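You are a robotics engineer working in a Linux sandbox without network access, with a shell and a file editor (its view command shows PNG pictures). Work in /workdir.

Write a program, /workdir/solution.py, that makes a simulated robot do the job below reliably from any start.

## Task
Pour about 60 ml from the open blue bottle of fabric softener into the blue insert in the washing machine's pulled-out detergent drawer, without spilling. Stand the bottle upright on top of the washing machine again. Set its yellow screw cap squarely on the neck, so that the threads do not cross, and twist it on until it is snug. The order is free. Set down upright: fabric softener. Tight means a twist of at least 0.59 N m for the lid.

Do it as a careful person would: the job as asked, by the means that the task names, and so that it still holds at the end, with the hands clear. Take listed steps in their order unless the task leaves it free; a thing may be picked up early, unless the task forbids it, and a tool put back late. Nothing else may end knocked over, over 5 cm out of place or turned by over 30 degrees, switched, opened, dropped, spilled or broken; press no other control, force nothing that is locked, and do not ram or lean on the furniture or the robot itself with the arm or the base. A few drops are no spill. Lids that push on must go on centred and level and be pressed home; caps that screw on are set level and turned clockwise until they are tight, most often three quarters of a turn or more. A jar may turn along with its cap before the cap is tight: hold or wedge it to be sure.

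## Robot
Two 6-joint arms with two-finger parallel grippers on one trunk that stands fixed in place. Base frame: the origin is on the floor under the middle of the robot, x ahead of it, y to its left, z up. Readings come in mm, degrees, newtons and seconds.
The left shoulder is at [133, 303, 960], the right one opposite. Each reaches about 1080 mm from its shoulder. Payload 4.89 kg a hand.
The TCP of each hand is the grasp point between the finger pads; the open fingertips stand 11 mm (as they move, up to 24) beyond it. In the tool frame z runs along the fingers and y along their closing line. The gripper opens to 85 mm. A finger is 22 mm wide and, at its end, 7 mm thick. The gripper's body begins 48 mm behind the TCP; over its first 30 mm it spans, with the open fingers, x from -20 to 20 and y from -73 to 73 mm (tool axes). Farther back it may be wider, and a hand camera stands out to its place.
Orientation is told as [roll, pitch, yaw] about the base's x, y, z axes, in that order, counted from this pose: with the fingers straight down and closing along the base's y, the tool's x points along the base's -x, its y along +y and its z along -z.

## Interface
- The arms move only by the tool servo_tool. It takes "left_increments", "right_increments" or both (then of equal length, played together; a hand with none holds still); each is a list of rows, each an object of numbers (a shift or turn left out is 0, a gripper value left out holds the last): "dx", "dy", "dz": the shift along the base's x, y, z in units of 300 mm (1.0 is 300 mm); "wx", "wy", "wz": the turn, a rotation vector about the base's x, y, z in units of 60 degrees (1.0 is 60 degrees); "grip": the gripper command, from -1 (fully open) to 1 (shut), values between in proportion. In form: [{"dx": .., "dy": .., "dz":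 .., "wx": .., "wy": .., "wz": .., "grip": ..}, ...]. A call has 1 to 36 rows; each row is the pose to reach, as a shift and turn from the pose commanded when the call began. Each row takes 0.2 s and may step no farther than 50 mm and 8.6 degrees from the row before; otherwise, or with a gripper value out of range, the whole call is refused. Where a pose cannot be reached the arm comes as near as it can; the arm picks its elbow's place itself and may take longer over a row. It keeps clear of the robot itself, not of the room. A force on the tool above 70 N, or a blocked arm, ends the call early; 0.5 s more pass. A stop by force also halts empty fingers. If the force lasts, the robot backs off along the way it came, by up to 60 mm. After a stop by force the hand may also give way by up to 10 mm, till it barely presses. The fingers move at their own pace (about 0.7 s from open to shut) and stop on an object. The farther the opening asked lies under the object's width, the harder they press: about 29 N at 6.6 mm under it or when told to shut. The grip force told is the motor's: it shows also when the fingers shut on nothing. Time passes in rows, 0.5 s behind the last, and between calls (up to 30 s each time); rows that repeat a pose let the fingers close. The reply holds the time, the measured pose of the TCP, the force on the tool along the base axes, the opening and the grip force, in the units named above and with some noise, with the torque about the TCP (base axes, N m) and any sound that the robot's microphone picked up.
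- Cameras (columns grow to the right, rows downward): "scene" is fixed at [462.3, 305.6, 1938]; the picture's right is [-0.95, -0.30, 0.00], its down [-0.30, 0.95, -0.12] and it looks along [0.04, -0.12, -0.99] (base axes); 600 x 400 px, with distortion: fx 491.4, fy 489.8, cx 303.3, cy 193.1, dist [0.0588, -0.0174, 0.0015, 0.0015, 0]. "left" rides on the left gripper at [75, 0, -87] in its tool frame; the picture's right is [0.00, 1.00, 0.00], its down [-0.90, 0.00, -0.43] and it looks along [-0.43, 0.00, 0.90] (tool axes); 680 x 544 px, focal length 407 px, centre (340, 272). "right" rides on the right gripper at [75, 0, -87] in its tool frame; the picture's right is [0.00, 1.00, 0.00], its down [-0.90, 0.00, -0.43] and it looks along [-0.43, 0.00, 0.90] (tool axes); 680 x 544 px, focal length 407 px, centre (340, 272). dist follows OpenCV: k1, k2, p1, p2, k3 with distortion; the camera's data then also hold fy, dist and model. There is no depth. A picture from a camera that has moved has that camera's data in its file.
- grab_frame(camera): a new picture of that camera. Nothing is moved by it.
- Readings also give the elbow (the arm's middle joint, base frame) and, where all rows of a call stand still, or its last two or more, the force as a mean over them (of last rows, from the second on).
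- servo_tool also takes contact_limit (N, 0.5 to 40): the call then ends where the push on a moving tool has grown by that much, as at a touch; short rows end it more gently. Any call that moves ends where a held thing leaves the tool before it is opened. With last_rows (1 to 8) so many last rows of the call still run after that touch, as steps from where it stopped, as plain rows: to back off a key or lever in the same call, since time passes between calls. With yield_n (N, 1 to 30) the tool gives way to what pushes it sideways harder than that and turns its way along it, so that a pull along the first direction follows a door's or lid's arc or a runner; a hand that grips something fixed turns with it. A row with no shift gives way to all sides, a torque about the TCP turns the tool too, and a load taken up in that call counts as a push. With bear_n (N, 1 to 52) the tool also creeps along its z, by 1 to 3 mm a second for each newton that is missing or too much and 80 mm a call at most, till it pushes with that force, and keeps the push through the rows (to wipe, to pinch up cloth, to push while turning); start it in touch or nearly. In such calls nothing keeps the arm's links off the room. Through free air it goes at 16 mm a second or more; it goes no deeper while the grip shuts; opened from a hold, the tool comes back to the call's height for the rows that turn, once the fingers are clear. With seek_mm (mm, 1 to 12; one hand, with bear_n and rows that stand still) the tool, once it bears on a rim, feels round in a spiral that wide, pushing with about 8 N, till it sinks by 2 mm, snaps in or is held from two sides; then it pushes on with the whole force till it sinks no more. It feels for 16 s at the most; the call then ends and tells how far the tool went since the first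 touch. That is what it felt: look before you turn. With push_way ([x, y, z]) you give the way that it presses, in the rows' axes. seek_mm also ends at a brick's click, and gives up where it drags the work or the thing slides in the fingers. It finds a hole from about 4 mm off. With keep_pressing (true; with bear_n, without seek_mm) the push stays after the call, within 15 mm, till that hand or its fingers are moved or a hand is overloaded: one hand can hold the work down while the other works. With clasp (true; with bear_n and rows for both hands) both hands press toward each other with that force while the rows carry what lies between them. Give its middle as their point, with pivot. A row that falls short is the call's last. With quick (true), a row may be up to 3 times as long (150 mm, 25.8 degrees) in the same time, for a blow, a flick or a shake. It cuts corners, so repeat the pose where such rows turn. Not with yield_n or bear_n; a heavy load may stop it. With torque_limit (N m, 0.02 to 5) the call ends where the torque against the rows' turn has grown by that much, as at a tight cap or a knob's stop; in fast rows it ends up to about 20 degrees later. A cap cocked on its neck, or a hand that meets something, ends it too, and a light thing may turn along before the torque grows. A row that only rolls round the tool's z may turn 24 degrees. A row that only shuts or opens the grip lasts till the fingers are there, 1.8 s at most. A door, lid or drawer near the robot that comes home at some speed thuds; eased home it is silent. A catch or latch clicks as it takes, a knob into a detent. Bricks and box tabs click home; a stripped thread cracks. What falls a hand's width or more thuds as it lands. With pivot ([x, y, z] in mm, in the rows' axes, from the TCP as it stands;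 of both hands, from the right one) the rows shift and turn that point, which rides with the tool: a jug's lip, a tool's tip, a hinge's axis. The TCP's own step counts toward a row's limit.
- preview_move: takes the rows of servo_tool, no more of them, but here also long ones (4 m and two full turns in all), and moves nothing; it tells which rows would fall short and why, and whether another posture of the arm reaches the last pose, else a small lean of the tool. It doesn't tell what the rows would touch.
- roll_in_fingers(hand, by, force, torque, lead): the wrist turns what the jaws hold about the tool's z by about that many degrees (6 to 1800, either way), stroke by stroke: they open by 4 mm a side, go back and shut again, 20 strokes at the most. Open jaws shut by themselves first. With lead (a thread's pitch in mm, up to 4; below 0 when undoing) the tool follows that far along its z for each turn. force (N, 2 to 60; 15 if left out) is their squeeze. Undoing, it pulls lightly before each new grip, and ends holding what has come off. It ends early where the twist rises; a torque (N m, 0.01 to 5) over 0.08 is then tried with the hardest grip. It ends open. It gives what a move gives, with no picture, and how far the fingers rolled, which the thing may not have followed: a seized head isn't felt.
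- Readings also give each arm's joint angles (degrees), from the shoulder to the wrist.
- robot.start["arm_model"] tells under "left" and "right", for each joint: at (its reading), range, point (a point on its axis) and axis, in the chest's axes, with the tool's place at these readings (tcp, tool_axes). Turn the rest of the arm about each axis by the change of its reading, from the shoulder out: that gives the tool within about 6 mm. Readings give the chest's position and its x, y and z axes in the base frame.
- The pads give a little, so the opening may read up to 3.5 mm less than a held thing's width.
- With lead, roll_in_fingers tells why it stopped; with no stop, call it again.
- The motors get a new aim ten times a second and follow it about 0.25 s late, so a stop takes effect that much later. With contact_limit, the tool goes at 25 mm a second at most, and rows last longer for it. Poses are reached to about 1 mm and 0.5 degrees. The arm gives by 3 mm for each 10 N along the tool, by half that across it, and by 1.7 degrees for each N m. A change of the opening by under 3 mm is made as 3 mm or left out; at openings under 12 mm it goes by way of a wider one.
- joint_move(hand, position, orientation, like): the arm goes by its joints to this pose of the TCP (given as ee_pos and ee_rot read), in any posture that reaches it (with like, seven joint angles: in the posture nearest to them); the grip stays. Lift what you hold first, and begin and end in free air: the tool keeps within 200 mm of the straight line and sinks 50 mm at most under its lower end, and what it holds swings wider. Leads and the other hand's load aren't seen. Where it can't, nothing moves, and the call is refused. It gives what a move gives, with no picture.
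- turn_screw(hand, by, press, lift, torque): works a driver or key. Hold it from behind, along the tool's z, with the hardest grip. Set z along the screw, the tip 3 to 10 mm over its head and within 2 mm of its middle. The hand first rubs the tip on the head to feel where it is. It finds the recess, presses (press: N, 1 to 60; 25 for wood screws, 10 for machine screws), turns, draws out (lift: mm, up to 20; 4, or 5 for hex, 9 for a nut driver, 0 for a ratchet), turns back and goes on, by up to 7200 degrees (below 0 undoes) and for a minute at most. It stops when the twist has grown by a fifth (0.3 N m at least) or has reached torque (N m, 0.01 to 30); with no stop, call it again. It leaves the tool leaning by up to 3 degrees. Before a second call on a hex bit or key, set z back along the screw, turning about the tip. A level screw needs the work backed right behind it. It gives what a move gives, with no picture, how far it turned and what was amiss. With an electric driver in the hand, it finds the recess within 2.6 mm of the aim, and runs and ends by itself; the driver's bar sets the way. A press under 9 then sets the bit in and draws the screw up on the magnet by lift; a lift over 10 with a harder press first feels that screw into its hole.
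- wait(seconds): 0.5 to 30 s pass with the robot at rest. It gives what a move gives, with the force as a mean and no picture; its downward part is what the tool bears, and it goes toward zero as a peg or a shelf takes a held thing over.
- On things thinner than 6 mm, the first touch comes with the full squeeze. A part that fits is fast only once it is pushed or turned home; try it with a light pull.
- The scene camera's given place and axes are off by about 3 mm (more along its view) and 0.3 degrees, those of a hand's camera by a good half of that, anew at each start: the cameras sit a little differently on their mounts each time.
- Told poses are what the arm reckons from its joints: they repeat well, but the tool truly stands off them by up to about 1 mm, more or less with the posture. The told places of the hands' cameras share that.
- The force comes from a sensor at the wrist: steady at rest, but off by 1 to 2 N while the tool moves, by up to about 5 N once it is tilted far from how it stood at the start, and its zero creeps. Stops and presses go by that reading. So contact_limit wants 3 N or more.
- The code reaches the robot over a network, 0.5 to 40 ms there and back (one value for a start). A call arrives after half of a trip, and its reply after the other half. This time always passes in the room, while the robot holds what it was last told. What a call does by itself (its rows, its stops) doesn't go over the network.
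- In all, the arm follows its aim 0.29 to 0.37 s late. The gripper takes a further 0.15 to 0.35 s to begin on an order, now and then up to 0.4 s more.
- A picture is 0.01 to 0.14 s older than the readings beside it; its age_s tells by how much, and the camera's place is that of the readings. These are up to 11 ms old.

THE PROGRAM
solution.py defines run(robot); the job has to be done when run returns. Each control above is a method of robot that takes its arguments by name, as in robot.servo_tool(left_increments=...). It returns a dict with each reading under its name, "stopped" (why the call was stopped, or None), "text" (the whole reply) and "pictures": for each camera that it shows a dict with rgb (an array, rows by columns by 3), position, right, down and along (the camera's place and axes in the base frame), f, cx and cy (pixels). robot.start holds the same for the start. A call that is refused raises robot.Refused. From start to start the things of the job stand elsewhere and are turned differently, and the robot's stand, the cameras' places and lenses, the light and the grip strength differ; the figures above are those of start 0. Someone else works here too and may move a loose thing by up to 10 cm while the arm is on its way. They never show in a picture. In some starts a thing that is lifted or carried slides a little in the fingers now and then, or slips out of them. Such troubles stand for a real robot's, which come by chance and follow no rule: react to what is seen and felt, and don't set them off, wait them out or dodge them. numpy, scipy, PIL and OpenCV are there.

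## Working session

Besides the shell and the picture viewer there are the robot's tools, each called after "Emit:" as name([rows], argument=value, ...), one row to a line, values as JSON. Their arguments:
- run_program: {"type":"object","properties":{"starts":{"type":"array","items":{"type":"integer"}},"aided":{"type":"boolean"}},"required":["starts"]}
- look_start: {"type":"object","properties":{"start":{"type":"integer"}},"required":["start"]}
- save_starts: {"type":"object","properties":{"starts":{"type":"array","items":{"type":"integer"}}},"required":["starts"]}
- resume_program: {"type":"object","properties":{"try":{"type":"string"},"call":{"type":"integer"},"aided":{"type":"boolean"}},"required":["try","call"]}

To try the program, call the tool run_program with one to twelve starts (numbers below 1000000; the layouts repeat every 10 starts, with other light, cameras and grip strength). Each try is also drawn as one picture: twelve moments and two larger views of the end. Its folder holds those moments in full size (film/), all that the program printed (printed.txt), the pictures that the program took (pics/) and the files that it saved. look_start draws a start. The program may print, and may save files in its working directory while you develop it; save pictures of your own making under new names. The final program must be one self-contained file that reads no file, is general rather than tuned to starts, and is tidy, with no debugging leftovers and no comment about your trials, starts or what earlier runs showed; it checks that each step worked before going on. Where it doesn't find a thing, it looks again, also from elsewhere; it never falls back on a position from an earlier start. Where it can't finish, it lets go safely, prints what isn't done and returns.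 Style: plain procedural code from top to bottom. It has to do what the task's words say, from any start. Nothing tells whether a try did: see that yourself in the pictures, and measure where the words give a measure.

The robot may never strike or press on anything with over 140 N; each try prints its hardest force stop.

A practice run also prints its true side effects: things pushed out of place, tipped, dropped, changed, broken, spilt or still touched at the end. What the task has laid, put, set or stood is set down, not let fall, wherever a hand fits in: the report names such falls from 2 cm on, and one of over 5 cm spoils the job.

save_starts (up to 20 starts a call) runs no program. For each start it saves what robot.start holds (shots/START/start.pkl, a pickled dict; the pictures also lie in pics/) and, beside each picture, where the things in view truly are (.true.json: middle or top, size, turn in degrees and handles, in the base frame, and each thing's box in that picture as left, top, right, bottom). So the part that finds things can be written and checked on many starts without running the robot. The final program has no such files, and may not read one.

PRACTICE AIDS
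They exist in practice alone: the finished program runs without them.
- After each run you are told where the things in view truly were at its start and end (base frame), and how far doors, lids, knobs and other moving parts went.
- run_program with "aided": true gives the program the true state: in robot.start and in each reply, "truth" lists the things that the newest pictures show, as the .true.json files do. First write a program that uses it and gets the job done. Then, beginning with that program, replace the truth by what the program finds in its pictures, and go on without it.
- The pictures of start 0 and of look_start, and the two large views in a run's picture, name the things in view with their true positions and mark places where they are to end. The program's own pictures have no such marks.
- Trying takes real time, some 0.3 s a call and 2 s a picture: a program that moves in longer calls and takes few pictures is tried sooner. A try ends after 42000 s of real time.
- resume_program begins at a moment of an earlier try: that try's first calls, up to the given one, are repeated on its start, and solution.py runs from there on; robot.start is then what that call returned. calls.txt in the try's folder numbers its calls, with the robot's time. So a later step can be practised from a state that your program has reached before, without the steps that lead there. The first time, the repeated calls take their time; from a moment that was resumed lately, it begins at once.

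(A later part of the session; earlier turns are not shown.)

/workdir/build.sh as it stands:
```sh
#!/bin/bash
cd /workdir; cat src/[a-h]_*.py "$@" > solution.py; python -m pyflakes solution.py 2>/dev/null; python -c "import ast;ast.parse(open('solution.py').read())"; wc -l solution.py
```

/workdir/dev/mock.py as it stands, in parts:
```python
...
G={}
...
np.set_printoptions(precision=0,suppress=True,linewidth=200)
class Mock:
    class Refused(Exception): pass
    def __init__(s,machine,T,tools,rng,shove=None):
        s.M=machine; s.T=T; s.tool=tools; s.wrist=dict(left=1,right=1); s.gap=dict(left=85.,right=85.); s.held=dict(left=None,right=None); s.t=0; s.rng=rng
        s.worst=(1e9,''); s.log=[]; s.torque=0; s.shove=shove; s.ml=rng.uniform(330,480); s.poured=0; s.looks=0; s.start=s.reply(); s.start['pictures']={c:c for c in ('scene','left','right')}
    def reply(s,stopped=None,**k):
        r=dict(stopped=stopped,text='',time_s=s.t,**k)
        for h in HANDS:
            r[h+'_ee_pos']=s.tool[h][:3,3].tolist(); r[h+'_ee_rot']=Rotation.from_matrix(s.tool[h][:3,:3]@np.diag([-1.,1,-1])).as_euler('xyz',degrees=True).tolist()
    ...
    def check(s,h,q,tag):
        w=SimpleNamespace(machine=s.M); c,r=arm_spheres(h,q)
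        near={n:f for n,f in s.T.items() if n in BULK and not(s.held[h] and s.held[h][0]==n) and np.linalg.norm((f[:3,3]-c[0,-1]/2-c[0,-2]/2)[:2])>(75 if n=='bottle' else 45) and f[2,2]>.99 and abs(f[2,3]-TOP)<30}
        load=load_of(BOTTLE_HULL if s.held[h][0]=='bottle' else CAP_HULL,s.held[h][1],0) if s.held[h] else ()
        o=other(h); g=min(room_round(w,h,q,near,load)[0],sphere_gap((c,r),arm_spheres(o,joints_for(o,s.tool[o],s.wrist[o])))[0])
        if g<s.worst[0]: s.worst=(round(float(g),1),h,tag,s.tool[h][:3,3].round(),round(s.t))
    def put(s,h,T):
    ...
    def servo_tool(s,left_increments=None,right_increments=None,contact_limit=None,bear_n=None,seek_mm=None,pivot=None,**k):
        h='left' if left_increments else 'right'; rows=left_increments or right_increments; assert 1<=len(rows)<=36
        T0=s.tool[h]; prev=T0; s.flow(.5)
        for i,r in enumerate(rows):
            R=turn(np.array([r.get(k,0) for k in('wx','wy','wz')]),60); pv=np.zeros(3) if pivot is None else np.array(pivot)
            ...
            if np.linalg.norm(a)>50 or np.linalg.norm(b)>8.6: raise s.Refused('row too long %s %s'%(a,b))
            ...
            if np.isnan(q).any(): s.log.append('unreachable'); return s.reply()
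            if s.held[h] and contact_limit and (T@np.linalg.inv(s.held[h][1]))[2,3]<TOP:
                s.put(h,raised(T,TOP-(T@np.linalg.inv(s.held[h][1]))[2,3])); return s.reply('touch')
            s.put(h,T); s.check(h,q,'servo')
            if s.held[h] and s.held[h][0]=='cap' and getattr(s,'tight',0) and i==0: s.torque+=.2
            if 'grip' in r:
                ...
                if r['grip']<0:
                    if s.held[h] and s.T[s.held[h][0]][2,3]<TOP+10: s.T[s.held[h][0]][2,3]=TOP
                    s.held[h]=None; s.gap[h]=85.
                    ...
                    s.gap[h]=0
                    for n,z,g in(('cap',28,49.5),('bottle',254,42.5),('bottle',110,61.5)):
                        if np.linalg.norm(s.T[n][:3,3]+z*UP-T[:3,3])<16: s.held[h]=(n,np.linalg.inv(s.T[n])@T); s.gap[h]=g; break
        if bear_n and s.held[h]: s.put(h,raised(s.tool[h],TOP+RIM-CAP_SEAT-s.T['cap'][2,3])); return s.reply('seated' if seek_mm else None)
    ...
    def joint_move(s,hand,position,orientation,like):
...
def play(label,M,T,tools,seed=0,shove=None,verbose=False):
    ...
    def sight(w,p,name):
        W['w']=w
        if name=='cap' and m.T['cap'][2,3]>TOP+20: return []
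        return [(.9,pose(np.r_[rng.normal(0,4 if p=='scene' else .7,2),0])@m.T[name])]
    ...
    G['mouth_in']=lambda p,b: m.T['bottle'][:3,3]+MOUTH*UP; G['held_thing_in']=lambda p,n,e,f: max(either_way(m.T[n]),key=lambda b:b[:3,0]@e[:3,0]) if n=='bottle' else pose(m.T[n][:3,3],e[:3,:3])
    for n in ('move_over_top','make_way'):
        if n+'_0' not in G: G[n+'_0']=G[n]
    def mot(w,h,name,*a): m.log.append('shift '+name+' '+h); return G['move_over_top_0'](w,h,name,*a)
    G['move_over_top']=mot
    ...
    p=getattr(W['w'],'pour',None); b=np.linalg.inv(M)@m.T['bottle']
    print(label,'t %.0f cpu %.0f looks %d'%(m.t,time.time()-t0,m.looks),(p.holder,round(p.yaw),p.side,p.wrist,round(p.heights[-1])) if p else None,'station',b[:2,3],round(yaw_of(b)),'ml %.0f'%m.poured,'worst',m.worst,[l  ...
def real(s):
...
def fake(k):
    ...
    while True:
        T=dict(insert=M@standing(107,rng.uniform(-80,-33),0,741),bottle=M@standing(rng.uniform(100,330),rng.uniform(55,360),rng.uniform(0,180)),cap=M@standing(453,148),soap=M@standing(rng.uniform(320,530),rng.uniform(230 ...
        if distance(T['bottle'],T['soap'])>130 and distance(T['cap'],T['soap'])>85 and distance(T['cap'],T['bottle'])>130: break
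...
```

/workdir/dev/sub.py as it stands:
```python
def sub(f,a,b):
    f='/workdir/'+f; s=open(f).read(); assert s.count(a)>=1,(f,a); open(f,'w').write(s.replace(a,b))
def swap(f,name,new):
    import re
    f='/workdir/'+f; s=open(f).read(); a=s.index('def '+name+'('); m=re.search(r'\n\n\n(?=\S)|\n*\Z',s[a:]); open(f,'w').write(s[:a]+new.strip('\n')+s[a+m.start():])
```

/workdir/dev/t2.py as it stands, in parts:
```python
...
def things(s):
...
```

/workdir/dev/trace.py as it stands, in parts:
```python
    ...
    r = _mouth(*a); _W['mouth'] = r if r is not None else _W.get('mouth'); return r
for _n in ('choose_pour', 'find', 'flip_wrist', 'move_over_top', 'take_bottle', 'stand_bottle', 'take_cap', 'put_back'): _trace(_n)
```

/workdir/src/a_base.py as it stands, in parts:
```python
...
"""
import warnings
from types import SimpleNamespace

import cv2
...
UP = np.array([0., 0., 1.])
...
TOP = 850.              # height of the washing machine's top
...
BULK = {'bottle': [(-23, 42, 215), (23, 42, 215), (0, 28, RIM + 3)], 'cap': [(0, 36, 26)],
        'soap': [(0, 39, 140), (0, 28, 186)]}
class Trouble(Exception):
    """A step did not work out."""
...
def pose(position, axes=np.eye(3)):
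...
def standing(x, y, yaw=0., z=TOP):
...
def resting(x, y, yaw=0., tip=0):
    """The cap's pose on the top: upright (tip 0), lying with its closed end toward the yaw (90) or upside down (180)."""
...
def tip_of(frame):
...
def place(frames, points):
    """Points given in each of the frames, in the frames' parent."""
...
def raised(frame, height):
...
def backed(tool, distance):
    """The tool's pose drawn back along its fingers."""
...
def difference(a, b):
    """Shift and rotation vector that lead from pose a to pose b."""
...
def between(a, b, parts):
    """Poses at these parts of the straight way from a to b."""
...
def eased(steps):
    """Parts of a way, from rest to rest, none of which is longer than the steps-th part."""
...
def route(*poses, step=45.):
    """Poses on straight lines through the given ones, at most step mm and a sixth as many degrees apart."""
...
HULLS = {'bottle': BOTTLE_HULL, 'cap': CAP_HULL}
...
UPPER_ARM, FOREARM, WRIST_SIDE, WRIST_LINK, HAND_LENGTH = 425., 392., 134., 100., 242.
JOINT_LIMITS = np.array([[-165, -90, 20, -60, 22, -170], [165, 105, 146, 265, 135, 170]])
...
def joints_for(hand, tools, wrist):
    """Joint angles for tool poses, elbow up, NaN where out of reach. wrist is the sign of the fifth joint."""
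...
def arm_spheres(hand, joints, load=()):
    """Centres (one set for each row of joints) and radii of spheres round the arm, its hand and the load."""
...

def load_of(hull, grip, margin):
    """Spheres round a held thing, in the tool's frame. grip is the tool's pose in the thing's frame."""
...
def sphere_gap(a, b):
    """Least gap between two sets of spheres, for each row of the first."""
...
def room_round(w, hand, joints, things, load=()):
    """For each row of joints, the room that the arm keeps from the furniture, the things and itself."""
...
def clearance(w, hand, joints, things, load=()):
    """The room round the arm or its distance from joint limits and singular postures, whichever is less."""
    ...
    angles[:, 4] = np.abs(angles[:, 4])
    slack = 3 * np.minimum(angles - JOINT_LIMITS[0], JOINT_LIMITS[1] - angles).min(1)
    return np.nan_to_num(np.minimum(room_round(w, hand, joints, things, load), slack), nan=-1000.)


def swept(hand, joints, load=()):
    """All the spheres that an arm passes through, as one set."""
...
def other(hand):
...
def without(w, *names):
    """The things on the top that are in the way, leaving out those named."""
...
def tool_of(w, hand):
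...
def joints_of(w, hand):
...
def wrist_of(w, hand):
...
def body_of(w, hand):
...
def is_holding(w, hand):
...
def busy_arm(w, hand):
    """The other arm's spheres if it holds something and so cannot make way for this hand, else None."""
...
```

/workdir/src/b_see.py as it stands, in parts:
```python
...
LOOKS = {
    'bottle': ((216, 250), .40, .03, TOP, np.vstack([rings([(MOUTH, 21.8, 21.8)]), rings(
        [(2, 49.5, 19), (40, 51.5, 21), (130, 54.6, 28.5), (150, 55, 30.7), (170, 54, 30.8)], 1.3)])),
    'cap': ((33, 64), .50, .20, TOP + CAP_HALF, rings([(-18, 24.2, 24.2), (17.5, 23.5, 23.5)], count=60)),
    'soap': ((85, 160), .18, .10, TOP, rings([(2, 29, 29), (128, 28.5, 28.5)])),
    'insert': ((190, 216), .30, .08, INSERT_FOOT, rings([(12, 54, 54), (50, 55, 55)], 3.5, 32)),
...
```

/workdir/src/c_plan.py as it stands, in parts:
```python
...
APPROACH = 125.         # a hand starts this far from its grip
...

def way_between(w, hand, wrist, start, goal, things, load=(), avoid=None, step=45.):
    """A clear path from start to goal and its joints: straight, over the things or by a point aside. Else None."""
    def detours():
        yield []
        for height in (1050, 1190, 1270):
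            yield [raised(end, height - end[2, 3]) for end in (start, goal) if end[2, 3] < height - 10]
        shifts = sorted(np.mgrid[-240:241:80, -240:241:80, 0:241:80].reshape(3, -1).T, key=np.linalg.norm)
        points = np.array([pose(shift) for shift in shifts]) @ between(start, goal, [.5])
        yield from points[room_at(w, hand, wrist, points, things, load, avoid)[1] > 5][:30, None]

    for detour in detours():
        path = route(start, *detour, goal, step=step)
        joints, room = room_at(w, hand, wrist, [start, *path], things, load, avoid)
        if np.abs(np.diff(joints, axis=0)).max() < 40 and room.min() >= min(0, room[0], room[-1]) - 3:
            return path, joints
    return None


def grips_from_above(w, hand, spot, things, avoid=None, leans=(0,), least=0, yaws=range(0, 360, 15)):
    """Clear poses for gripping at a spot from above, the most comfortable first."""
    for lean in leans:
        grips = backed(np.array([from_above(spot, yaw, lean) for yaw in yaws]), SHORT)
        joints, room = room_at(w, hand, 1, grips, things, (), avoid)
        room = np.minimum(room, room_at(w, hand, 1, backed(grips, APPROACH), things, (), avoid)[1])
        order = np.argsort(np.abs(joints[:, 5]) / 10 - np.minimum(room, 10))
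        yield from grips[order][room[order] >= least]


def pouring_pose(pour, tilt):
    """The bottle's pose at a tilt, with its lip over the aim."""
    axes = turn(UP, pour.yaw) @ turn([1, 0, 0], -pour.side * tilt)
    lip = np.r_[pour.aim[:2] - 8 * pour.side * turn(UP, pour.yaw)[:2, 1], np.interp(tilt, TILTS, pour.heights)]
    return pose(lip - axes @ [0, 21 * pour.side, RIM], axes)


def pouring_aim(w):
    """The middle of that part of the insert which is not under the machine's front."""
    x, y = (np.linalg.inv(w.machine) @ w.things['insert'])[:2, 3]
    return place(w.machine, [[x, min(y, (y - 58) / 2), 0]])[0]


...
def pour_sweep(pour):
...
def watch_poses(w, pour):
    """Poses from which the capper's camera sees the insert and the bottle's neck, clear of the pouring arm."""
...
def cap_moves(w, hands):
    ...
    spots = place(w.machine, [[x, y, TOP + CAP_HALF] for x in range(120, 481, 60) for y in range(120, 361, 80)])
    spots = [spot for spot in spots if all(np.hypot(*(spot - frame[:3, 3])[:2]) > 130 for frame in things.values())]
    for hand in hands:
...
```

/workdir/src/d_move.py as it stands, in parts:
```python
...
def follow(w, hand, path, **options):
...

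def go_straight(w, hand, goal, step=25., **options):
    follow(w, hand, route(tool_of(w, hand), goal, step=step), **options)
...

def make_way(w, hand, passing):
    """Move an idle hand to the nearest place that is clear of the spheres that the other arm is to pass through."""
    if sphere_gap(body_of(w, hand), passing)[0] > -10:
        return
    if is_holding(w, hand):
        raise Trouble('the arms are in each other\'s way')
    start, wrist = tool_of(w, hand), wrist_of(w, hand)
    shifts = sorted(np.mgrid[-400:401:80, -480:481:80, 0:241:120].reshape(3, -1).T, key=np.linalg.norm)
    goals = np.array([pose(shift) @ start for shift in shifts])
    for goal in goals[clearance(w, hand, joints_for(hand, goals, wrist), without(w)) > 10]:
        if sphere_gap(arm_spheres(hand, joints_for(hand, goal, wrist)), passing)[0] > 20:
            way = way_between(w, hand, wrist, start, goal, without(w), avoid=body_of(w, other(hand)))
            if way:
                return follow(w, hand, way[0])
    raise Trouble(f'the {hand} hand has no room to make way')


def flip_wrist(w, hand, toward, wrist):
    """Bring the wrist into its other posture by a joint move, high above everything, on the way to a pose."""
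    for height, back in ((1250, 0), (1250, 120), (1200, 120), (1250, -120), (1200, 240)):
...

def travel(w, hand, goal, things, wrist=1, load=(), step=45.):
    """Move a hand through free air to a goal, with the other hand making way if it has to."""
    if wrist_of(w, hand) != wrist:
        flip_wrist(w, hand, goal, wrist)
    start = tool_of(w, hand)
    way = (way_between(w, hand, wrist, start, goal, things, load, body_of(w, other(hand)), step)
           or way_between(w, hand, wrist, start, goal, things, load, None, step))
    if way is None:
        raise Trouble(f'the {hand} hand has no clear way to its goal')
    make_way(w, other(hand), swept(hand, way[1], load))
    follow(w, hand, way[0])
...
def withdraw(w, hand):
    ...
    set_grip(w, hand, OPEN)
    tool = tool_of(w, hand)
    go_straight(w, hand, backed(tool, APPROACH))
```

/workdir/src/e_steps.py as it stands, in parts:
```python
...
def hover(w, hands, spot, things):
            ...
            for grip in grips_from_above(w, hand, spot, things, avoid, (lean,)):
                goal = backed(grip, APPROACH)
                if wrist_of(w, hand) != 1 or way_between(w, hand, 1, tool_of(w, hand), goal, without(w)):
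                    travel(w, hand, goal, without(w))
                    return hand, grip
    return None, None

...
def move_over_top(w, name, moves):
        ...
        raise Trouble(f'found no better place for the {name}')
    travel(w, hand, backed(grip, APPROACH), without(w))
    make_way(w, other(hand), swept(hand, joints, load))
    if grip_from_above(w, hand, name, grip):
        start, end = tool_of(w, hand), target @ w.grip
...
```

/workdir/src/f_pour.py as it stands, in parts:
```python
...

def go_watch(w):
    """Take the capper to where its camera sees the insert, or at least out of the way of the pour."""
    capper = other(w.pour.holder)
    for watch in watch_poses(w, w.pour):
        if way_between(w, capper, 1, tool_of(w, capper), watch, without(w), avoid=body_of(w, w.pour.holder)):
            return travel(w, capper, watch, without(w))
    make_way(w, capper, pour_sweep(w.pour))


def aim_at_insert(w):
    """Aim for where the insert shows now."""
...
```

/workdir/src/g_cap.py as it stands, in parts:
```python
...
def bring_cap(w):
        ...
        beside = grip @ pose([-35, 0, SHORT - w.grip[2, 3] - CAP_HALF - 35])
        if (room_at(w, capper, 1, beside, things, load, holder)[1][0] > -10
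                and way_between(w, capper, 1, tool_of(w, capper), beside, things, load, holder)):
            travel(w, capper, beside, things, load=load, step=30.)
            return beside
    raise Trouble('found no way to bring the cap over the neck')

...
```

```bash
cd /workdir && python - <<'EOF'
f='dev/mock.py'; s=open(f).read()
def sub(a,b):
    global s
    assert s.count(a)==1,(a,s.count(a)); s=s.replace(a,b)
sub("""            if s.held[h] and contact_limit and (T@np.linalg.inv(s.held[h][1]))[2,3]<TOP:
                s.put(h,raised(T,TOP-(T@np.linalg.inv(s.held[h][1]))[2,3])); return s.reply('touch')
""","""            low=place(T@np.linalg.inv(s.held[h][1]),HULLS[s.held[h][0]] if s.held[h][0]=='bottle' else LOOKS['cap'][4])[:,2].min() if s.held[h] else 9999
            if contact_limit and low<TOP:
                s.put(h,raised(T,TOP-low)); return s.reply('touch')
            if s.drop and s.held[h] and s.held[h][0]=='cap' and low>TOP+60 and s.rng.random()<.15:
                s.drop-=1; s.put(h,T); s.held[h]=None; s.gap[h]=5.
                for _ in range(200):
                    n=resting(*(T[:2,3]+s.rng.normal(0,80,2)),s.rng.uniform(0,360),s.rng.choice([0,90,90,90,180])); u,v=(np.linalg.inv(s.M)@n)[:2,3]
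                    if 25<u<620 and 25<v<470 and np.hypot(*(n-s.T['soap'])[:2,3])>54 and np.hypot(*((np.linalg.inv(s.T['bottle'])@n)[:2,3]/[80,56]))>1: break
                s.T['cap']=n; s.log.append('DROP u%.0f v%.0f tip%.0f soap%.0f bot%.0f'%(u,v,tip_of(n),np.hypot(*(n-s.T['soap'])[:2,3]),np.hypot(*(n-s.T['bottle'])[:2,3]))); return s.reply('left the tool')
""")
sub("if s.held[h] and s.T[s.held[h][0]][2,3]<TOP+10: s.T[s.held[h][0]][2,3]=TOP","if s.held[h] and s.held[h][0]=='bottle' and s.T['bottle'][2,3]<TOP+10: s.T['bottle'][2,3]=TOP")
sub("""                    for n,z,g in(('cap',28,49.5),('bottle',254,42.5),('bottle',110,61.5)):
                        if np.linalg.norm(s.T[n][:3,3]+z*UP-T[:3,3])<16""","""                    for n,z,g in(('cap',0,36 if abs(T[:3,1]@s.T['cap'][:3,2])>.7 else 49.5),('bottle',244,42.5),('bottle',110,61.5)):
                        if np.linalg.norm(s.T[n][:3,3]+z*UP-T[:3,3]-10*T[:3,2])<12""")
sub("s.shove=shove;","s.shove=shove; s.drop=DROPS;")
sub("class Mock:","import os; DROPS=int(os.environ.get('DROPS',0))\nclass Mock:")
sub("if name=='cap' and m.T['cap'][2,3]>TOP+20: return []","if name=='cap' and m.T['cap'][2,3]>TOP+30: return []")
sub("def mot(w,h,name,*a): m.log.append('shift '+name+' '+h); return G['move_over_top_0'](w,h,name,*a)","""def mot(w,name,*a):
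        G['move_over_top_0'](w,name,*a); m.log.append(name[0]+('%.0f'%tip_of(m.T[name]) if name=='cap' else ''))""")
sub("cap=M@standing(453,148)","cap=M@resting(453,148)")
sub("if n in BULK and not(s.held[h] and s.held[h][0]==n) and","if n in BULK and not(s.held[h] and s.held[h][0]==n) and (n!='cap' or np.linalg.norm(f[:3,3]-s.tool[h][:3,3])>60) and")
sub("[l for l in m.log if l!='{}' and not l.startswith('{')]","[l.replace(' poured, and the bottle stands closed on the machine.','') for l in m.log if not l.startswith(('flip','A step failed: left the'))]")
open(f,'w').write(s)
EOF
(python dev/mock.py real 0 10 > /tmp/m1.txt 2>&1 &) ; DROPS=1 python dev/mock.py real 0 10 > /tmp/m2.txt 2>&1; cat /tmp/m1.txt /tmp/m2.txt
```

```text
0 t 230 cpu 5 looks 20 ('right', 60, 1, -1, 868) station [214. 231.] 60 ml 54 worst (-79.3, 'right', 'servo', array([513., 220., 960.]), 132) ['b', "A step failed: the arms are in each other's way.", 'Done: about 54 ml'] 
1 t 189 cpu 5 looks 11 ('right', 45, 1, -1, 868) station [252. 199.] 45 ml 59 worst (-0.9, 'left', 'servo', array([ 321.,   20., 1028.]), 105) ['Done: about 59 ml'] 
2 t 157 cpu 12 looks 21 ('right', 30, 1, -1, 868) station [253. 163.] 30 ml 60 worst (-81.5, 'right', 'servo', array([483., 168., 960.]), 118) ["A step failed: the arms are in each other's way.", 'A step failed: found no better place for the cap.', 'A step failed: found no better place for the cap.', 'A step failed: found no better place for the cap.', 'A step failed: found no better place for the cap.', 'Not done: the cap is not screwed on tight.'] 
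3 t 251 cpu 6 looks 21 ('right', 30, 1, -1, 868) station [249. 195.] -150 ml 59 worst (-60.2, 'right', 'servo', array([537., 195., 960.]), 150) ['b', "A step failed: the arms are in each other's way.", 'Done: about 59 ml'] 
4 t 235 cpu 6 looks 20 ('right', 30, 1, -1, 868) station [251. 192.] -150 ml 85 worst (-66.1, 'right', 'servo', array([580., 147., 960.]), 136) ['b', "A step failed: the arms are in each other's way.", 'Done: about 85 ml'] 
5 t 223 cpu 6 looks 20 ('right', 45, 1, -1, 868) station [247. 201.] 45 ml 69 worst (-93.3, 'right', 'servo', array([502., 181., 960.]), 125) ['b', "A step failed: the arms are in each other's way.", 'Done: about 69 ml'] 
6 t 206 cpu 5 looks 13 ('right', 30, 1, -1, 868) station [256. 199.] 30 ml 60 worst (-10.8, 'right', 'servo', array([ 572., -127.,  876.]), 74) ['b', 'Done: about 60 ml'] 
7 t 213 cpu 5 looks 13 ('left', 270, 1, -1, 868) station [295. 196.] 165 ml 53 worst (-0.0, 'left', 'servo', array([639., -44., 960.]), 209) ['b', 'Done: about 53 ml'] 
8 t 212 cpu 5 looks 13 ('right', 150, -1, 1, 884) station [ 94. 130.] 150 ml 56 worst (-1.7, 'right', 'servo', array([ 331., -118.,  890.]), 74) ['b', 'Done: about 56 ml'] 
9 t 209 cpu 5 looks 13 ('right', 45, 1, -1, 868) station [211. 232.] -135 ml 76 worst (-9.1, 'left', 'servo', array([ 441.,  423., 1276.]), 1) ['b', 'Done: about 76 ml'] 
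0 t 320 cpu 7 looks 33 ('right', 60, 1, -1, 868) station [214. 231.] 60 ml 54 worst (-79.3, 'right', 'servo', array([513., 220., 960.]), 132) ['b', "A step failed: the arms are in each other's way.", 'DROP u456 v200 tip90 soap159 bot244', 'c90', 'c0', 'Done: about 54 ml'] 
1 t 281 cpu 8 looks 34 ('right', 45, 1, -1, 868) station [252. 199.] 45 ml 59 worst (-7.4, 'right', 'servo', array([802., 292., 894.]), 145) ['DROP u459 v226 tip180 soap178 bot209', 'c90', 'c90', 'c0', 'A step failed: the right wrist cannot be turned over.', 'A step failed: the right wrist cannot be turned over.', 'A step failed: the right wrist cannot be turned over.', 'A step failed: the right wrist cannot be turned over.', 'Not done: the cap is not screwed on tight.'] 
2 t 157 cpu 12 looks 21 ('right', 30, 1, -1, 868) station [253. 163.] 30 ml 60 worst (-81.5, 'right', 'servo', array([483., 168., 960.]), 118) ["A step failed: the arms are in each other's way.", 'A step failed: found no better place for the cap.', 'A step failed: found no better place for the cap.', 'A step failed: found no better place for the cap.', 'A step failed: found no better place for the cap.', 'Not done: the cap is not screwed on tight.'] 
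3 t 207 cpu 6 looks 29 ('right', 30, 1, -1, 868) station [249. 195.] -150 ml 59 worst (-60.2, 'right', 'servo', array([537., 195., 960.]), 150) ['b', "A step failed: the arms are in each other's way.", 'DROP u583 v52 tip90 soap293 bot363', 'A step failed: found no better place for the cap.', 'A step failed: found no better place for the cap.', 'A step failed: found no better place for the cap.', 'Not done: the cap is not screwed on tight.'] 
4 t 301 cpu 8 looks 39 ('right', 30, 1, -1, 868) station [251. 192.] -150 ml 85 worst (-66.1, 'right', 'servo', array([580., 147., 960.]), 136) ['b', "A step failed: the arms are in each other's way.", 'DROP u600 v129 tip90 soap346 bot355', 'c90', 'c90', 'c0', 'A step failed: the right wrist cannot be turned over.', 'A step failed: the right wrist cannot be turned over.', 'c0', 'A step failed: the right wrist cannot be turned over.', 'Not done: the cap is not screwed on tight.'] 
5 t 336 cpu 7 looks 36 ('right', 45, 1, -1, 868) station [247. 201.] 45 ml 69 worst (-93.3, 'right', 'servo', array([502., 181., 960.]), 125) ['b', "A step failed: the arms are in each other's way.", 'DROP u255 v354 tip90 soap76 bot153', 'c90', 'c0', 'Done: about 69 ml'] 
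6 t 386 cpu 11 looks 49 ('right', 30, 1, -1, 868) station [256. 199.] 30 ml 60 worst (-10.8, 'right', 'servo', array([ 572., -127.,  876.]), 74) ['b', 'DROP u592 v133 tip90 soap217 bot342', 'c90', 'c90', 'c90', 'c90', 'c90', 'c90', 'c90', 'c90', 'c90', 'A step failed: cannot stand the cap upright within reach.', 'c90', 'c0', 'A step failed: the right wrist cannot be turned over.', 'A step failed: the right wrist cannot be turned over.', 'A step failed: the right wrist cannot be turned over.', 'Not done: the cap is not screwed on tight.'] 
7 t 285 cpu 7 looks 26 ('left', 270, 1, -1, 868) station [295. 196.] 165 ml 53 worst (-0.0, 'left', 'servo', array([639., -44., 960.]), 282) ['b', 'DROP u484 v205 tip90 soap141 bot189', 'c90', 'c0', 'Done: about 53 ml'] 
8 t 280 cpu 7 looks 24 ('right', 150, -1, 1, 884) station [ 94. 130.] 150 ml 56 worst (-1.7, 'right', 'servo', array([ 331., -118.,  890.]), 74) ['b', 'DROP u459 v142 tip90 soap263 bot365', 'c0', 'Done: about 56 ml'] 
9 t 250 cpu 8 looks 32 ('right', 45, 1, -1, 868) station [211. 232.] -135 ml 76 worst (-9.1, 'left', 'servo', array([ 441.,  423., 1276.]), 1) ['b', 'DROP u365 v142 tip90 soap223 bot178', 'c90', 'A step failed: the left hand has no room to make way.', 'c0', 'A step failed: the right wrist cannot be turned over.', 'A step failed: the right wrist cannot be turned over.', 'A step failed: the right wrist cannot be turned over.', 'Not done: the cap is not screwed on tight.'] 
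```

```bash
cd /workdir && python - <<'EOF'
import sys; sys.path.insert(0,'dev')
from sub import swap
def sub(f,a,b):
    s=open(f).read(); assert s.count(a)==1,(f,a,s.count(a)); open(f,'w').write(s.replace(a,b))
A,B,C,D,E,F,Gc,H=['src/'+n+'.py' for n in 'a_base b_see c_plan d_move e_steps f_pour g_cap h_run'.split()]
sub(A,'''def load_of(hull, grip, margin):''','''def tools_for(hand, joints):
    """The tool's pose for each row of joints, from where the ends of its axes and its origin go."""
    points = arm_spheres(hand, joints, [np.eye(4)])[0][:, -4:]
    return np.array([pose(ends[3], (ends[:3] - ends[3]).T) for ends in points])


def load_of(hull, grip, margin):''')
sub(A,'''    slack = 3 * np.minimum(angles - JOINT_LIMITS[0], JOINT_LIMITS[1] - angles).min(1)
    return np.nan_to_num(np.minimum(room_round(w, hand, joints, things, load), slack), nan=-1000.)
''','''    slack = 3 * np.minimum(angles - JOINT_LIMITS[0], JOINT_LIMITS[1] - angles).min(1)
    slopes = np.radians(np.cumsum(angles[:, 1:4] * [1, 1, -1], 1) + [0, 0, 90])
    reach = np.sin(slopes) @ [UPPER_ARM, FOREARM, WRIST_LINK]
    return np.nan_to_num(np.min([room_round(w, hand, joints, things, load), slack, reach - 100], 0), nan=-1000.)
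''')
swap(C,'room_at','''
def room_for(w, hand, joints, things, load=(), avoid=None):
    """The clearance at each row of joints, also from the spheres to avoid."""
    room = clearance(w, hand, joints, things, load)
    return room if avoid is None else np.fmin(room, sphere_gap(arm_spheres(hand, joints, load), avoid))


def room_at(w, hand, wrist, tools, things, load=(), avoid=None):
    """The joints for tool poses and the clearance at each."""
    joints = joints_for(hand, tools, wrist)
    return joints, room_for(w, hand, joints, things, load, avoid)


def stays_clear(room):
    """Whether the room along a way is enough: as much as at its ends, and growing if it begins in a tight place."""
    least = max(min(0, room[0], room[-1]), -15)
    return np.all(room >= np.minimum(least, room[0] + 2 * np.arange(len(room))) - 3)
''')
swap(C,'way_between','''
def way_between(w, hand, wrist, start, goal, things, load=(), avoid=None, step=45.):
    """Rows of joints that take the tool from start to goal straight, over the things or by a point aside. Else None."""
    def detours():
        yield []
        for height in (1050, 1190, 1270):
            yield [raised(end, height - end[2, 3]) for end in (start, goal) if end[2, 3] < height - 10]
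        shifts = sorted(np.mgrid[-240:241:80, -240:241:80, 0:241:80].reshape(3, -1).T, key=np.linalg.norm)
        points = np.array([pose(shift) for shift in shifts]) @ between(start, goal, [.5])
        yield from points[room_at(w, hand, wrist, points, things, load, avoid)[1] > 5][:30, None]

    for detour in detours():
        joints, room = room_at(w, hand, wrist, [start, *route(start, *detour, goal, step=step)], things, load, avoid)
        if np.abs(np.diff(joints, axis=0)).max() < 40 and stays_clear(room):
            return joints[1:]
    return None


def joint_route(hand, a, b):
    """Rows of joints on the straight line from a to b, so close together that the tool can step from one to the next."""
    tools = tools_for(hand, np.linspace(a, b, 21))
    steps = np.linalg.norm([difference(*pair) for pair in zip(tools, tools[1:])], axis=2) / [44, 7.5]
    return a + np.outer(eased(20 * steps.max()), b - a)


def joint_way(w, hand, goal, things, avoid):
    """Rows of joints that take an empty hand to the goal's joints by way of one of many scattered postures. Else None.

    If the wrist has to change to its other posture, it does so there, by its bend alone.
    """
    def is_clear(a, b):
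        return stays_clear(room_for(w, hand, np.linspace(a, b, 3 + int(np.abs(b - a).max() / 3)), things, (), avoid))

    start, rng = joints_of(w, hand)[0], np.random.default_rng(0)
    if room_for(w, hand, goal[None], things, (), avoid)[0] < -15:
        return None
    firsts = start + rng.random((4000, 1)) * (goal - start) + rng.normal(0, [30, 25, 25, 50, 35, 50], (4000, 6))
    firsts[:, 4] = np.sign(start[4]) * (np.abs(firsts[:, 4]) if start[4] * goal[4] > 0 else 28)
    seconds = firsts * [1, 1, 1, 1, np.sign(start[4] * goal[4]), 1]
    room = np.minimum(*(room_for(w, hand, joints, things, (), avoid) for joints in (firsts, seconds)))
    length = (np.abs(firsts - start) + np.abs(goal - seconds)) @ [3, 3, 2, 1, 1, .5]
    for k in np.argsort(length):
        if room[k] > 25 and is_clear(goal, seconds[k]) and is_clear(start, firsts[k]):
            return np.vstack([joint_route(hand, start, firsts[k]), seconds[k], joint_route(hand, seconds[k], goal)])
    return None


def way_to(w, hand, goal, things, wrist, avoid, load=(), step=45.):
    """Rows of joints that take a hand from where it is to a goal, a load without swinging it. None if there are none."""
    way = None
    if wrist_of(w, hand) == wrist:
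        way = way_between(w, hand, wrist, tool_of(w, hand), goal, things, load, avoid, step)
    if way is None and not load:
        way = joint_way(w, hand, joints_for(hand, goal, wrist)[0], things, avoid)
    return way
''')
sub(C,"> 130 for frame in things.values())","> 118 for frame in things.values())")

swap(D,'go_straight','''
def go_along(w, hand, way):
    """Follow rows of joints. Where the wrist changes its posture, a joint move takes it through."""
    for leg in np.split(way, np.flatnonzero(np.diff(np.sign(way[:, 4]))) + 1):
        tools = tools_for(hand, leg)
        if np.sign(leg[0, 4]) != wrist_of(w, hand):
            angles = Rotation.from_matrix(tools[0, :3, :3] @ np.diag([-1., 1., -1.])).as_euler('xyz', degrees=True)
            w.reply = w.robot.joint_move(hand=hand, position=tools[0, :3, 3].tolist(), orientation=angles.tolist(),
                                         like=np.insert(leg[0], 2, 0).tolist())
            if np.abs(joints_of(w, hand) - leg[0]).max() > 10:
                raise Trouble(f'the {hand} wrist did not turn over')
        follow(w, hand, tools)


def go_straight(w, hand, goal, step=25., **options):
    path = route(tool_of(w, hand), goal, step=step)
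    make_way(w, other(hand), swept(hand, joints_for(hand, path, wrist_of(w, hand))))
    follow(w, hand, path, **options)
''')
swap(D,'make_way','''
def make_way(w, hand, passing):
    """Move an idle hand to the nearest place that is clear of the spheres that the other arm is to pass through."""
    if not sphere_gap(body_of(w, hand), passing)[0] < -10:
        return
    if is_holding(w, hand):
        raise Trouble('the arms are in each other\\'s way')
    start, wrist = tool_of(w, hand), wrist_of(w, hand)
    shifts = sorted(np.mgrid[-640:401:80, -720:721:80, 0:361:120].reshape(3, -1).T, key=np.linalg.norm)
    goals = np.array([pose(shift) @ start for shift in shifts])
    joints, room = room_at(w, hand, wrist, goals, without(w))
    free = (goal for goal, row in zip(goals[room > 10], joints[room > 10])
            if sphere_gap(arm_spheres(hand, row), passing)[0] > 20)
    for goal in islice(free, 12):
        way = way_to(w, hand, goal, without(w), wrist, body_of(w, other(hand)))
        if way is not None:
            return go_along(w, hand, way)
    raise Trouble(f'the {hand} hand has no room to make way')
''')
swap(D,'flip_wrist','#X')
sub(D,'#X\n\n\n','')
swap(D,'travel','''
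def travel(w, hand, goal, things, wrist=1, load=(), step=45.):
    """Move a hand through free air to a goal, with the other hand making way if it has to."""
    for avoid in (body_of(w, other(hand)), busy_arm(w, hand)):
        way = way_to(w, hand, goal, things, wrist, avoid, load, step)
        if way is not None:
            make_way(w, other(hand), swept(hand, way, load))
            return go_along(w, hand, way)
    raise Trouble(f'the {hand} hand has no clear way to its goal')
''')
sub(D,'''    tool = tool_of(w, hand)
    go_straight(w, hand, backed(tool, APPROACH))''','''    go_straight(w, hand, backed(tool_of(w, hand), APPROACH))''')
sub(A,"import warnings\nfrom types","import warnings\nfrom itertools import islice\nfrom types")
sub(E,"""                goal = backed(grip, APPROACH)
                if wrist_of(w, hand) != 1 or way_between(w, hand, 1, tool_of(w, hand), goal, without(w)):
                    travel(w, hand, goal, without(w))
                    return hand, grip
""","""                travel(w, hand, backed(grip, APPROACH), without(w))
                return hand, grip
""")
swap(F,'go_watch','''
def go_watch(w):
    """Take the capper to where its camera sees the insert, or at least out of the way of the pour."""
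    capper = other(w.pour.holder)
    for watch in watch_poses(w, w.pour)[:12]:
        way = way_to(w, capper, watch, without(w), 1, body_of(w, w.pour.holder))
        if way is not None:
            return go_along(w, capper, way)
    make_way(w, capper, pour_sweep(w.pour))
''')
sub(Gc,"""        if (room_at(w, capper, 1, beside, things, load, holder)[1][0] > -10
                and way_between(w, capper, 1, tool_of(w, capper), beside, things, load, holder)):
            travel(w, capper, beside, things, load=load, step=30.)
            return beside
""","""        way = way_to(w, capper, beside, things, 1, holder, load, 30.)
        if way is not None:
            go_along(w, capper, way)
            return beside
""")
EOF
./build.sh; sed -i "s/'flip_wrist', //" dev/trace.py
(python dev/mock.py real 0 10 > /tmp/m1.txt 2>&1 &) ; DROPS=1 python dev/mock.py real 0 10 > /tmp/m2.txt 2>&1; cat /tmp/m1.txt /tmp/m2.txt
```

```text
1366 solution.py
0 t 51 cpu 22 looks 19 ('right', 60, 1, -1, 868) station [ 94. 267.] 60 ml 0 worst (-0.0, 'left', 'servo', array([ 441.,  339., 1104.]), 18) ['b', 'A step failed: the right hand has no clear way to its goal.', 'A step failed: the right hand has no clear way to its goal.', 'A step failed: the right hand has no clear way to its goal.', 'A step failed: the right hand has no clear way to its goal.', 'A step failed: the right hand has no clear way to its goal.', 'Not done: only about 0 of 60 ml are in the insert.', 'Not done: the cap is not screwed on tight.'] 
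1 t 29 cpu 25 looks 17 ('right', 45, 1, -1, 868) station [216. 142.] 81 ml 0 worst (0.9, 'left', 'servo', array([ 429.,  408., 1258.]), 1) ['A step failed: the right hand has no clear way to its goal.', 'A step failed: the right hand has no clear way to its goal.', 'A step failed: the right hand has no clear way to its goal.', 'A step failed: the right hand has no clear way to its goal.', 'A step failed: the right hand has no clear way to its goal.', 'Not done: only about 0 of 60 ml are in the insert.', 'Not done: the cap is not screwed on tight.'] 
2 t 26 cpu 50 looks 17 ('right', 30, 1, -1, 868) station [150. 116.] 82 ml 0 worst (74.9, 'left', 'servo', array([ 437.,  240., 1263.]), 1) ['A step failed: the right hand has no clear way to its goal.', 'A step failed: the right hand has no clear way to its goal.', 'A step failed: the right hand has no clear way to its goal.', 'A step failed: the right hand has no clear way to its goal.', 'A step failed: the right hand has no clear way to its goal.', 'Not done: only about 0 of 60 ml are in the insert.', 'Not done: the cap is not screwed on tight.'] 
3 t 46 cpu 23 looks 19 ('right', 30, 1, -1, 868) station [248. 195.] -150 ml 0 worst (0.0, 'left', 'servo', array([ 646.,  267., 1104.]), 16) ['b', 'A step failed: the right hand has no clear way to its goal.', 'A step failed: the right hand has no clear way to its goal.', 'A step failed: the right hand has no clear way to its goal.', 'A step failed: the right hand has no clear way to its goal.', 'A step failed: the right hand has no clear way to its goal.', 'Not done: only about 0 of 60 ml are in the insert.', 'Not done: the cap is not screwed on tight.'] 
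4 t 51 cpu 22 looks 19 ('right', 30, 1, -1, 868) station [131. 193.] -150 ml 0 worst (0.0, 'left', 'servo', array([ 528.,  264., 1104.]), 19) ['b', 'A step failed: the right hand has no clear way to its goal.', 'A step failed: the right hand has no clear way to its goal.', 'A step failed: the right hand has no clear way to its goal.', 'A step failed: the right hand has no clear way to its goal.', 'A step failed: the right hand has no clear way to its goal.', 'Not done: only about 0 of 60 ml are in the insert.', 'Not done: the cap is not screwed on tight.'] 
5 t 46 cpu 26 looks 19 ('right', 45, 1, -1, 868) station [206. 130.] 45 ml 0 worst (-0.0, 'left', 'servo', array([ 554.,  201., 1104.]), 15) ['b', 'A step failed: the right hand has no clear way to its goal.', 'A step failed: the right hand has no clear way to its goal.', 'A step failed: the right hand has no clear way to its goal.', 'A step failed: the right hand has no clear way to its goal.', 'A step failed: the right hand has no clear way to its goal.', 'Not done: only about 0 of 60 ml are in the insert.', 'Not done: the cap is not screwed on tight.'] 
6 t 46 cpu 25 looks 19 ('right', 30, 1, -1, 868) station [176. 163.] 30 ml 0 worst (0.0, 'left', 'servo', array([ 573.,  235., 1104.]), 16) ['b', 'A step failed: the right hand has no clear way to its goal.', 'A step failed: the right hand has no clear way to its goal.', 'A step failed: the right hand has no clear way to its goal.', 'A step failed: the right hand has no clear way to its goal.', 'A step failed: the right hand has no clear way to its goal.', 'Not done: only about 0 of 60 ml are in the insert.', 'Not done: the cap is not screwed on tight.'] 
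7 t 50 cpu 24 looks 19 ('left', 270, 1, -1, 868) station [294. 196.] 165 ml 0 worst (0.0, 'right', 'servo', array([ 644.,  -56., 1103.]), 18) ['b', 'A step failed: the left hand has no clear way to its goal.', 'A step failed: the left hand has no clear way to its goal.', 'A step failed: the left hand has no clear way to its goal.', 'A step failed: the left hand has no clear way to its goal.', 'A step failed: the left hand has no clear way to its goal.', 'Not done: only about 0 of 60 ml are in the insert.', 'Not done: the cap is not screwed on tight.'] 
8 t 214 cpu 5 looks 13 ('right', 150, -1, 1, 884) station [ 94. 130.] 150 ml 56 worst (-1.7, 'right', 'servo', array([ 331., -118.,  890.]), 74) ['b', 'Done: about 56 ml'] 
9 t 46 cpu 23 looks 19 ('right', 45, 1, -1, 868) station [172. 269.] -135 ml 0 worst (-9.1, 'left', 'servo', array([ 441.,  423., 1276.]), 1) ['b', 'A step failed: the right hand has no clear way to its goal.', 'A step failed: the right hand has no clear way to its goal.', 'A step failed: the right hand has no clear way to its goal.', 'A step failed: the right hand has no clear way to its goal.', 'A step failed: the right hand has no clear way to its goal.', 'Not done: only about 0 of 60 ml are in the insert.', 'Not done: the cap is not screwed on tight.'] 
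0 t 51 cpu 22 looks 19 ('right', 60, 1, -1, 868) station [ 94. 267.] 60 ml 0 worst (-0.0, 'left', 'servo', array([ 441.,  339., 1104.]), 18) ['b', 'A step failed: the right hand has no clear way to its goal.', 'A step failed: the right hand has no clear way to its goal.', 'A step failed: the right hand has no clear way to its goal.', 'A step failed: the right hand has no clear way to its goal.', 'A step failed: the right hand has no clear way to its goal.', 'Not done: only about 0 of 60 ml are in the insert.', 'Not done: the cap is not screwed on tight.'] 
1 t 29 cpu 25 looks 17 ('right', 45, 1, -1, 868) station [216. 142.] 81 ml 0 worst (0.9, 'left', 'servo', array([ 429.,  408., 1258.]), 1) ['A step failed: the right hand has no clear way to its goal.', 'A step failed: the right hand has no clear way to its goal.', 'A step failed: the right hand has no clear way to its goal.', 'A step failed: the right hand has no clear way to its goal.', 'A step failed: the right hand has no clear way to its goal.', 'Not done: only about 0 of 60 ml are in the insert.', 'Not done: the cap is not screwed on tight.'] 
2 t 26 cpu 49 looks 17 ('right', 30, 1, -1, 868) station [150. 116.] 82 ml 0 worst (74.9, 'left', 'servo', array([ 437.,  240., 1263.]), 1) ['A step failed: the right hand has no clear way to its goal.', 'A step failed: the right hand has no clear way to its goal.', 'A step failed: the right hand has no clear way to its goal.', 'A step failed: the right hand has no clear way to its goal.', 'A step failed: the right hand has no clear way to its goal.', 'Not done: only about 0 of 60 ml are in the insert.', 'Not done: the cap is not screwed on tight.'] 
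3 t 46 cpu 23 looks 19 ('right', 30, 1, -1, 868) station [248. 195.] -150 ml 0 worst (0.0, 'left', 'servo', array([ 646.,  267., 1104.]), 16) ['b', 'A step failed: the right hand has no clear way to its goal.', 'A step failed: the right hand has no clear way to its goal.', 'A step failed: the right hand has no clear way to its goal.', 'A step failed: the right hand has no clear way to its goal.', 'A step failed: the right hand has no clear way to its goal.', 'Not done: only about 0 of 60 ml are in the insert.', 'Not done: the cap is not screwed on tight.'] 
4 t 51 cpu 22 looks 19 ('right', 30, 1, -1, 868) station [131. 193.] -150 ml 0 worst (0.0, 'left', 'servo', array([ 528.,  264., 1104.]), 19) ['b', 'A step failed: the right hand has no clear way to its goal.', 'A step failed: the right hand has no clear way to its goal.', 'A step failed: the right hand has no clear way to its goal.', 'A step failed: the right hand has no clear way to its goal.', 'A step failed: the right hand has no clear way to its goal.', 'Not done: only about 0 of 60 ml are in the insert.', 'Not done: the cap is not screwed on tight.'] 
5 t 46 cpu 26 looks 19 ('right', 45, 1, -1, 868) station [206. 130.] 45 ml 0 worst (-0.0, 'left', 'servo', array([ 554.,  201., 1104.]), 15) ['b', 'A step failed: the right hand has no clear way to its goal.', 'A step failed: the right hand has no clear way to its goal.', 'A step failed: the right hand has no clear way to its goal.', 'A step failed: the right hand has no clear way to its goal.', 'A step failed: the right hand has no clear way to its goal.', 'Not done: only about 0 of 60 ml are in the insert.', 'Not done: the cap is not screwed on tight.'] 
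6 t 46 cpu 24 looks 19 ('right', 30, 1, -1, 868) station [176. 163.] 30 ml 0 worst (0.0, 'left', 'servo', array([ 573.,  235., 1104.]), 16) ['b', 'A step failed: the right hand has no clear way to its goal.', 'A step failed: the right hand has no clear way to its goal.', 'A step failed: the right hand has no clear way to its goal.', 'A step failed: the right hand has no clear way to its goal.', 'A step failed: the right hand has no clear way to its goal.', 'Not done: only about 0 of 60 ml are in the insert.', 'Not done: the cap is not screwed on tight.'] 
7 t 50 cpu 24 looks 19 ('left', 270, 1, -1, 868) station [294. 196.] 165 ml 0 worst (0.0, 'right', 'servo', array([ 644.,  -56., 1103.]), 18) ['b', 'A step failed: the left hand has no clear way to its goal.', 'A step failed: the left hand has no clear way to its goal.', 'A step failed: the left hand has no clear way to its goal.', 'A step failed: the left hand has no clear way to its goal.', 'A step failed: the left hand has no clear way to its goal.', 'Not done: only about 0 of 60 ml are in the insert.', 'Not done: the cap is not screwed on tight.'] 
8 t 281 cpu 8 looks 24 ('right', 150, -1, 1, 884) station [ 94. 130.] 150 ml 56 worst (-1.7, 'right', 'servo', array([ 331., -118.,  890.]), 74) ['b', 'DROP u459 v142 tip90 soap263 bot365', 'c0', 'Done: about 56 ml'] 
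9 t 46 cpu 23 looks 19 ('right', 45, 1, -1, 868) station [172. 269.] -135 ml 0 worst (-9.1, 'left', 'servo', array([ 441.,  423., 1276.]), 1) ['b', 'A step failed: the right hand has no clear way to its goal.', 'A step failed: the right hand has no clear way to its goal.', 'A step failed: the right hand has no clear way to its goal.', 'A step failed: the right hand has no clear way to its goal.', 'A step failed: the right hand has no clear way to its goal.', 'Not done: only about 0 of 60 ml are in the insert.', 'Not done: the cap is not screwed on tight.'] 
```

```bash
cd /workdir && sed -i 's/if start\[4\] \* goal\[4\] > 0 else 28)/if start[4] * goal[4] > 0 else 32)/' src/c_plan.py && grep -n "else 32" src/c_plan.py
(python dev/mock.py real 0 10 > /tmp/m1.txt 2>&1 &) ; DROPS=1 python dev/mock.py real 0 10 > /tmp/m2.txt 2>&1; cat /tmp/m1.txt /tmp/m2.txt | cut -c1-420
```

```text
64:    firsts[:, 4] = np.sign(start[4]) * (np.abs(firsts[:, 4]) if start[4] * goal[4] > 0 else 32)
0 t 217 cpu 5 looks 13 ('right', 60, 1, -1, 868) station [214. 231.] 60 ml 54 worst (-11.6, 'right', 'servo', array([556., 294., 960.]), 126) ['b', 'Done: about 54 ml'] 
1 t 193 cpu 6 looks 11 ('right', 45, 1, -1, 868) station [252. 199.] 45 ml 59 worst (-0.9, 'left', 'servo', array([ 321.,   20., 1028.]), 109) ['Done: about 59 ml'] 
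2 t 268 cpu 12 looks 21 ('right', 30, 1, -1, 868) station [253. 163.] 30 ml 60 worst (-8.5, 'left', 'servo', array([ 823.,  241., 1039.]), 163) ['A step failed: found no better place for the cap.', 'c0', 'Done: about 60 ml'] 
3 t 225 cpu 6 looks 13 ('right', 30, 1, -1, 868) station [249. 195.] -150 ml 59 worst (-0.0, 'right', 'servo', array([638., 260., 960.]), 138) ['b', 'Done: about 59 ml'] 
4 t 213 cpu 5 looks 13 ('right', 30, 1, -1, 868) station [251. 192.] -150 ml 85 worst (-0.9, 'right', 'servo', array([ 415.,  277., 1074.]), 37) ['b', 'Done: about 85 ml'] 
5 t 212 cpu 7 looks 13 ('right', 45, 1, -1, 868) station [247. 201.] 45 ml 69 worst (-5.1, 'right', 'servo', array([587., 265., 985.]), 115) ['b', 'Done: about 69 ml'] 
6 t 212 cpu 6 looks 13 ('right', 30, 1, -1, 868) station [256. 199.] 30 ml 60 worst (-10.8, 'right', 'servo', array([ 572., -127.,  876.]), 80) ['b', 'Done: about 60 ml'] 
7 t 217 cpu 6 looks 13 ('left', 270, 1, -1, 868) station [295. 196.] 165 ml 53 worst (-0.0, 'left', 'servo', array([639., -44., 960.]), 213) ['b', 'Done: about 53 ml'] 
8 t 214 cpu 5 looks 13 ('right', 150, -1, 1, 884) station [ 94. 130.] 150 ml 56 worst (-1.7, 'right', 'servo', array([ 331., -118.,  890.]), 74) ['b', 'Done: about 56 ml'] 
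9 t 214 cpu 6 looks 13 ('right', 45, 1, -1, 868) station [211. 232.] -135 ml 76 worst (-9.1, 'left', 'servo', array([ 441.,  423., 1276.]), 1) ['b', 'Done: about 76 ml'] 
0 t 354 cpu 9 looks 29 ('right', 60, 1, -1, 868) station [214. 231.] 60 ml 54 worst (-11.6, 'right', 'servo', array([556., 294., 960.]), 126) ['b', 'DROP u556 v173 tip90 soap241 bot347', 'c90', 'c90', 'c0', 'Done: about 54 ml'] 
1 t 358 cpu 9 looks 27 ('right', 45, 1, -1, 868) station [252. 199.] 45 ml 59 worst (-3.2, 'left', 'servo', array([ 829.,  281., 1009.]), 184) ['DROP u459 v226 tip180 soap178 bot209', 'c90', 'c90', 'c0', 'Done: about 59 ml'] 
2 t 374 cpu 15 looks 45 ('right', 30, 1, -1, 868) station [253. 163.] 30 ml 60 worst (-8.5, 'left', 'servo', array([ 823.,  241., 1039.]), 163) ['A step failed: found no better place for the cap.', 'c0', 'DROP u423 v79 tip0 soap158 bot189', 'A step failed: found no better place for the cap.', 'A step failed: found no better place for the cap.', 'c0', 'Done: about 60 ml'] 
3 t 200 cpu 6 looks 25 ('right', 30, 1, -1, 868) station [249. 195.] -150 ml 59 worst (-0.0, 'right', 'servo', array([638., 260., 960.]), 138) ['b', 'DROP u514 v164 tip90 soap171 bot267', 'A step failed: found no better place for the cap.', 'A step failed: found no better place for the cap.', 'A step failed: found no better place for the cap.', 'A step failed: found no better place for the cap.', 'Not done: the cap i
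4 t 378 cpu 9 looks 29 ('right', 30, 1, -1, 868) station [251. 192.] -150 ml 85 worst (-3.3, 'left', 'servo', array([ 877.,  192., 1009.]), 206) ['b', 'DROP u419 v195 tip180 soap172 bot168', 'c90', 'c90', 'c0', 'Done: about 85 ml'] 
5 t 331 cpu 9 looks 27 ('right', 45, 1, -1, 868) station [247. 201.] 45 ml 69 worst (-5.1, 'right', 'servo', array([587., 265., 985.]), 115) ['b', 'DROP u431 v224 tip90 soap152 bot185', 'c90', 'c0', 'Done: about 69 ml'] 
6 t 475 cpu 13 looks 47 ('right', 30, 1, -1, 868) station [256. 199.] 30 ml 60 worst (-10.8, 'right', 'servo', array([ 572., -127.,  876.]), 80) ['b', 'DROP u592 v133 tip90 soap217 bot342', 'c90', 'c90', 'c90', 'c90', 'c90', 'c90', 'c90', 'c90', 'c90', 'A step failed: cannot stand the cap upright within reach.', 'c90', 'c0', 'Done: about 60 ml'] 
7 t 289 cpu 8 looks 26 ('left', 270, 1, -1, 868) station [295. 196.] 165 ml 53 worst (-0.0, 'left', 'servo', array([639., -44., 960.]), 148) ['b', 'DROP u484 v205 tip90 soap141 bot189', 'c90', 'c0', 'Done: about 53 ml'] 
8 t 281 cpu 7 looks 24 ('right', 150, -1, 1, 884) station [ 94. 130.] 150 ml 56 worst (-1.7, 'right', 'servo', array([ 331., -118.,  890.]), 74) ['b', 'DROP u459 v142 tip90 soap263 bot365', 'c0', 'Done: about 56 ml'] 
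9 t 326 cpu 8 looks 26 ('right', 45, 1, -1, 868) station [211. 232.] -135 ml 76 worst (-9.1, 'left', 'servo', array([ 441.,  423., 1276.]), 1) ['b', 'DROP u365 v142 tip90 soap223 bot178', 'c90', 'c0', 'Done: about 76 ml'] 
```

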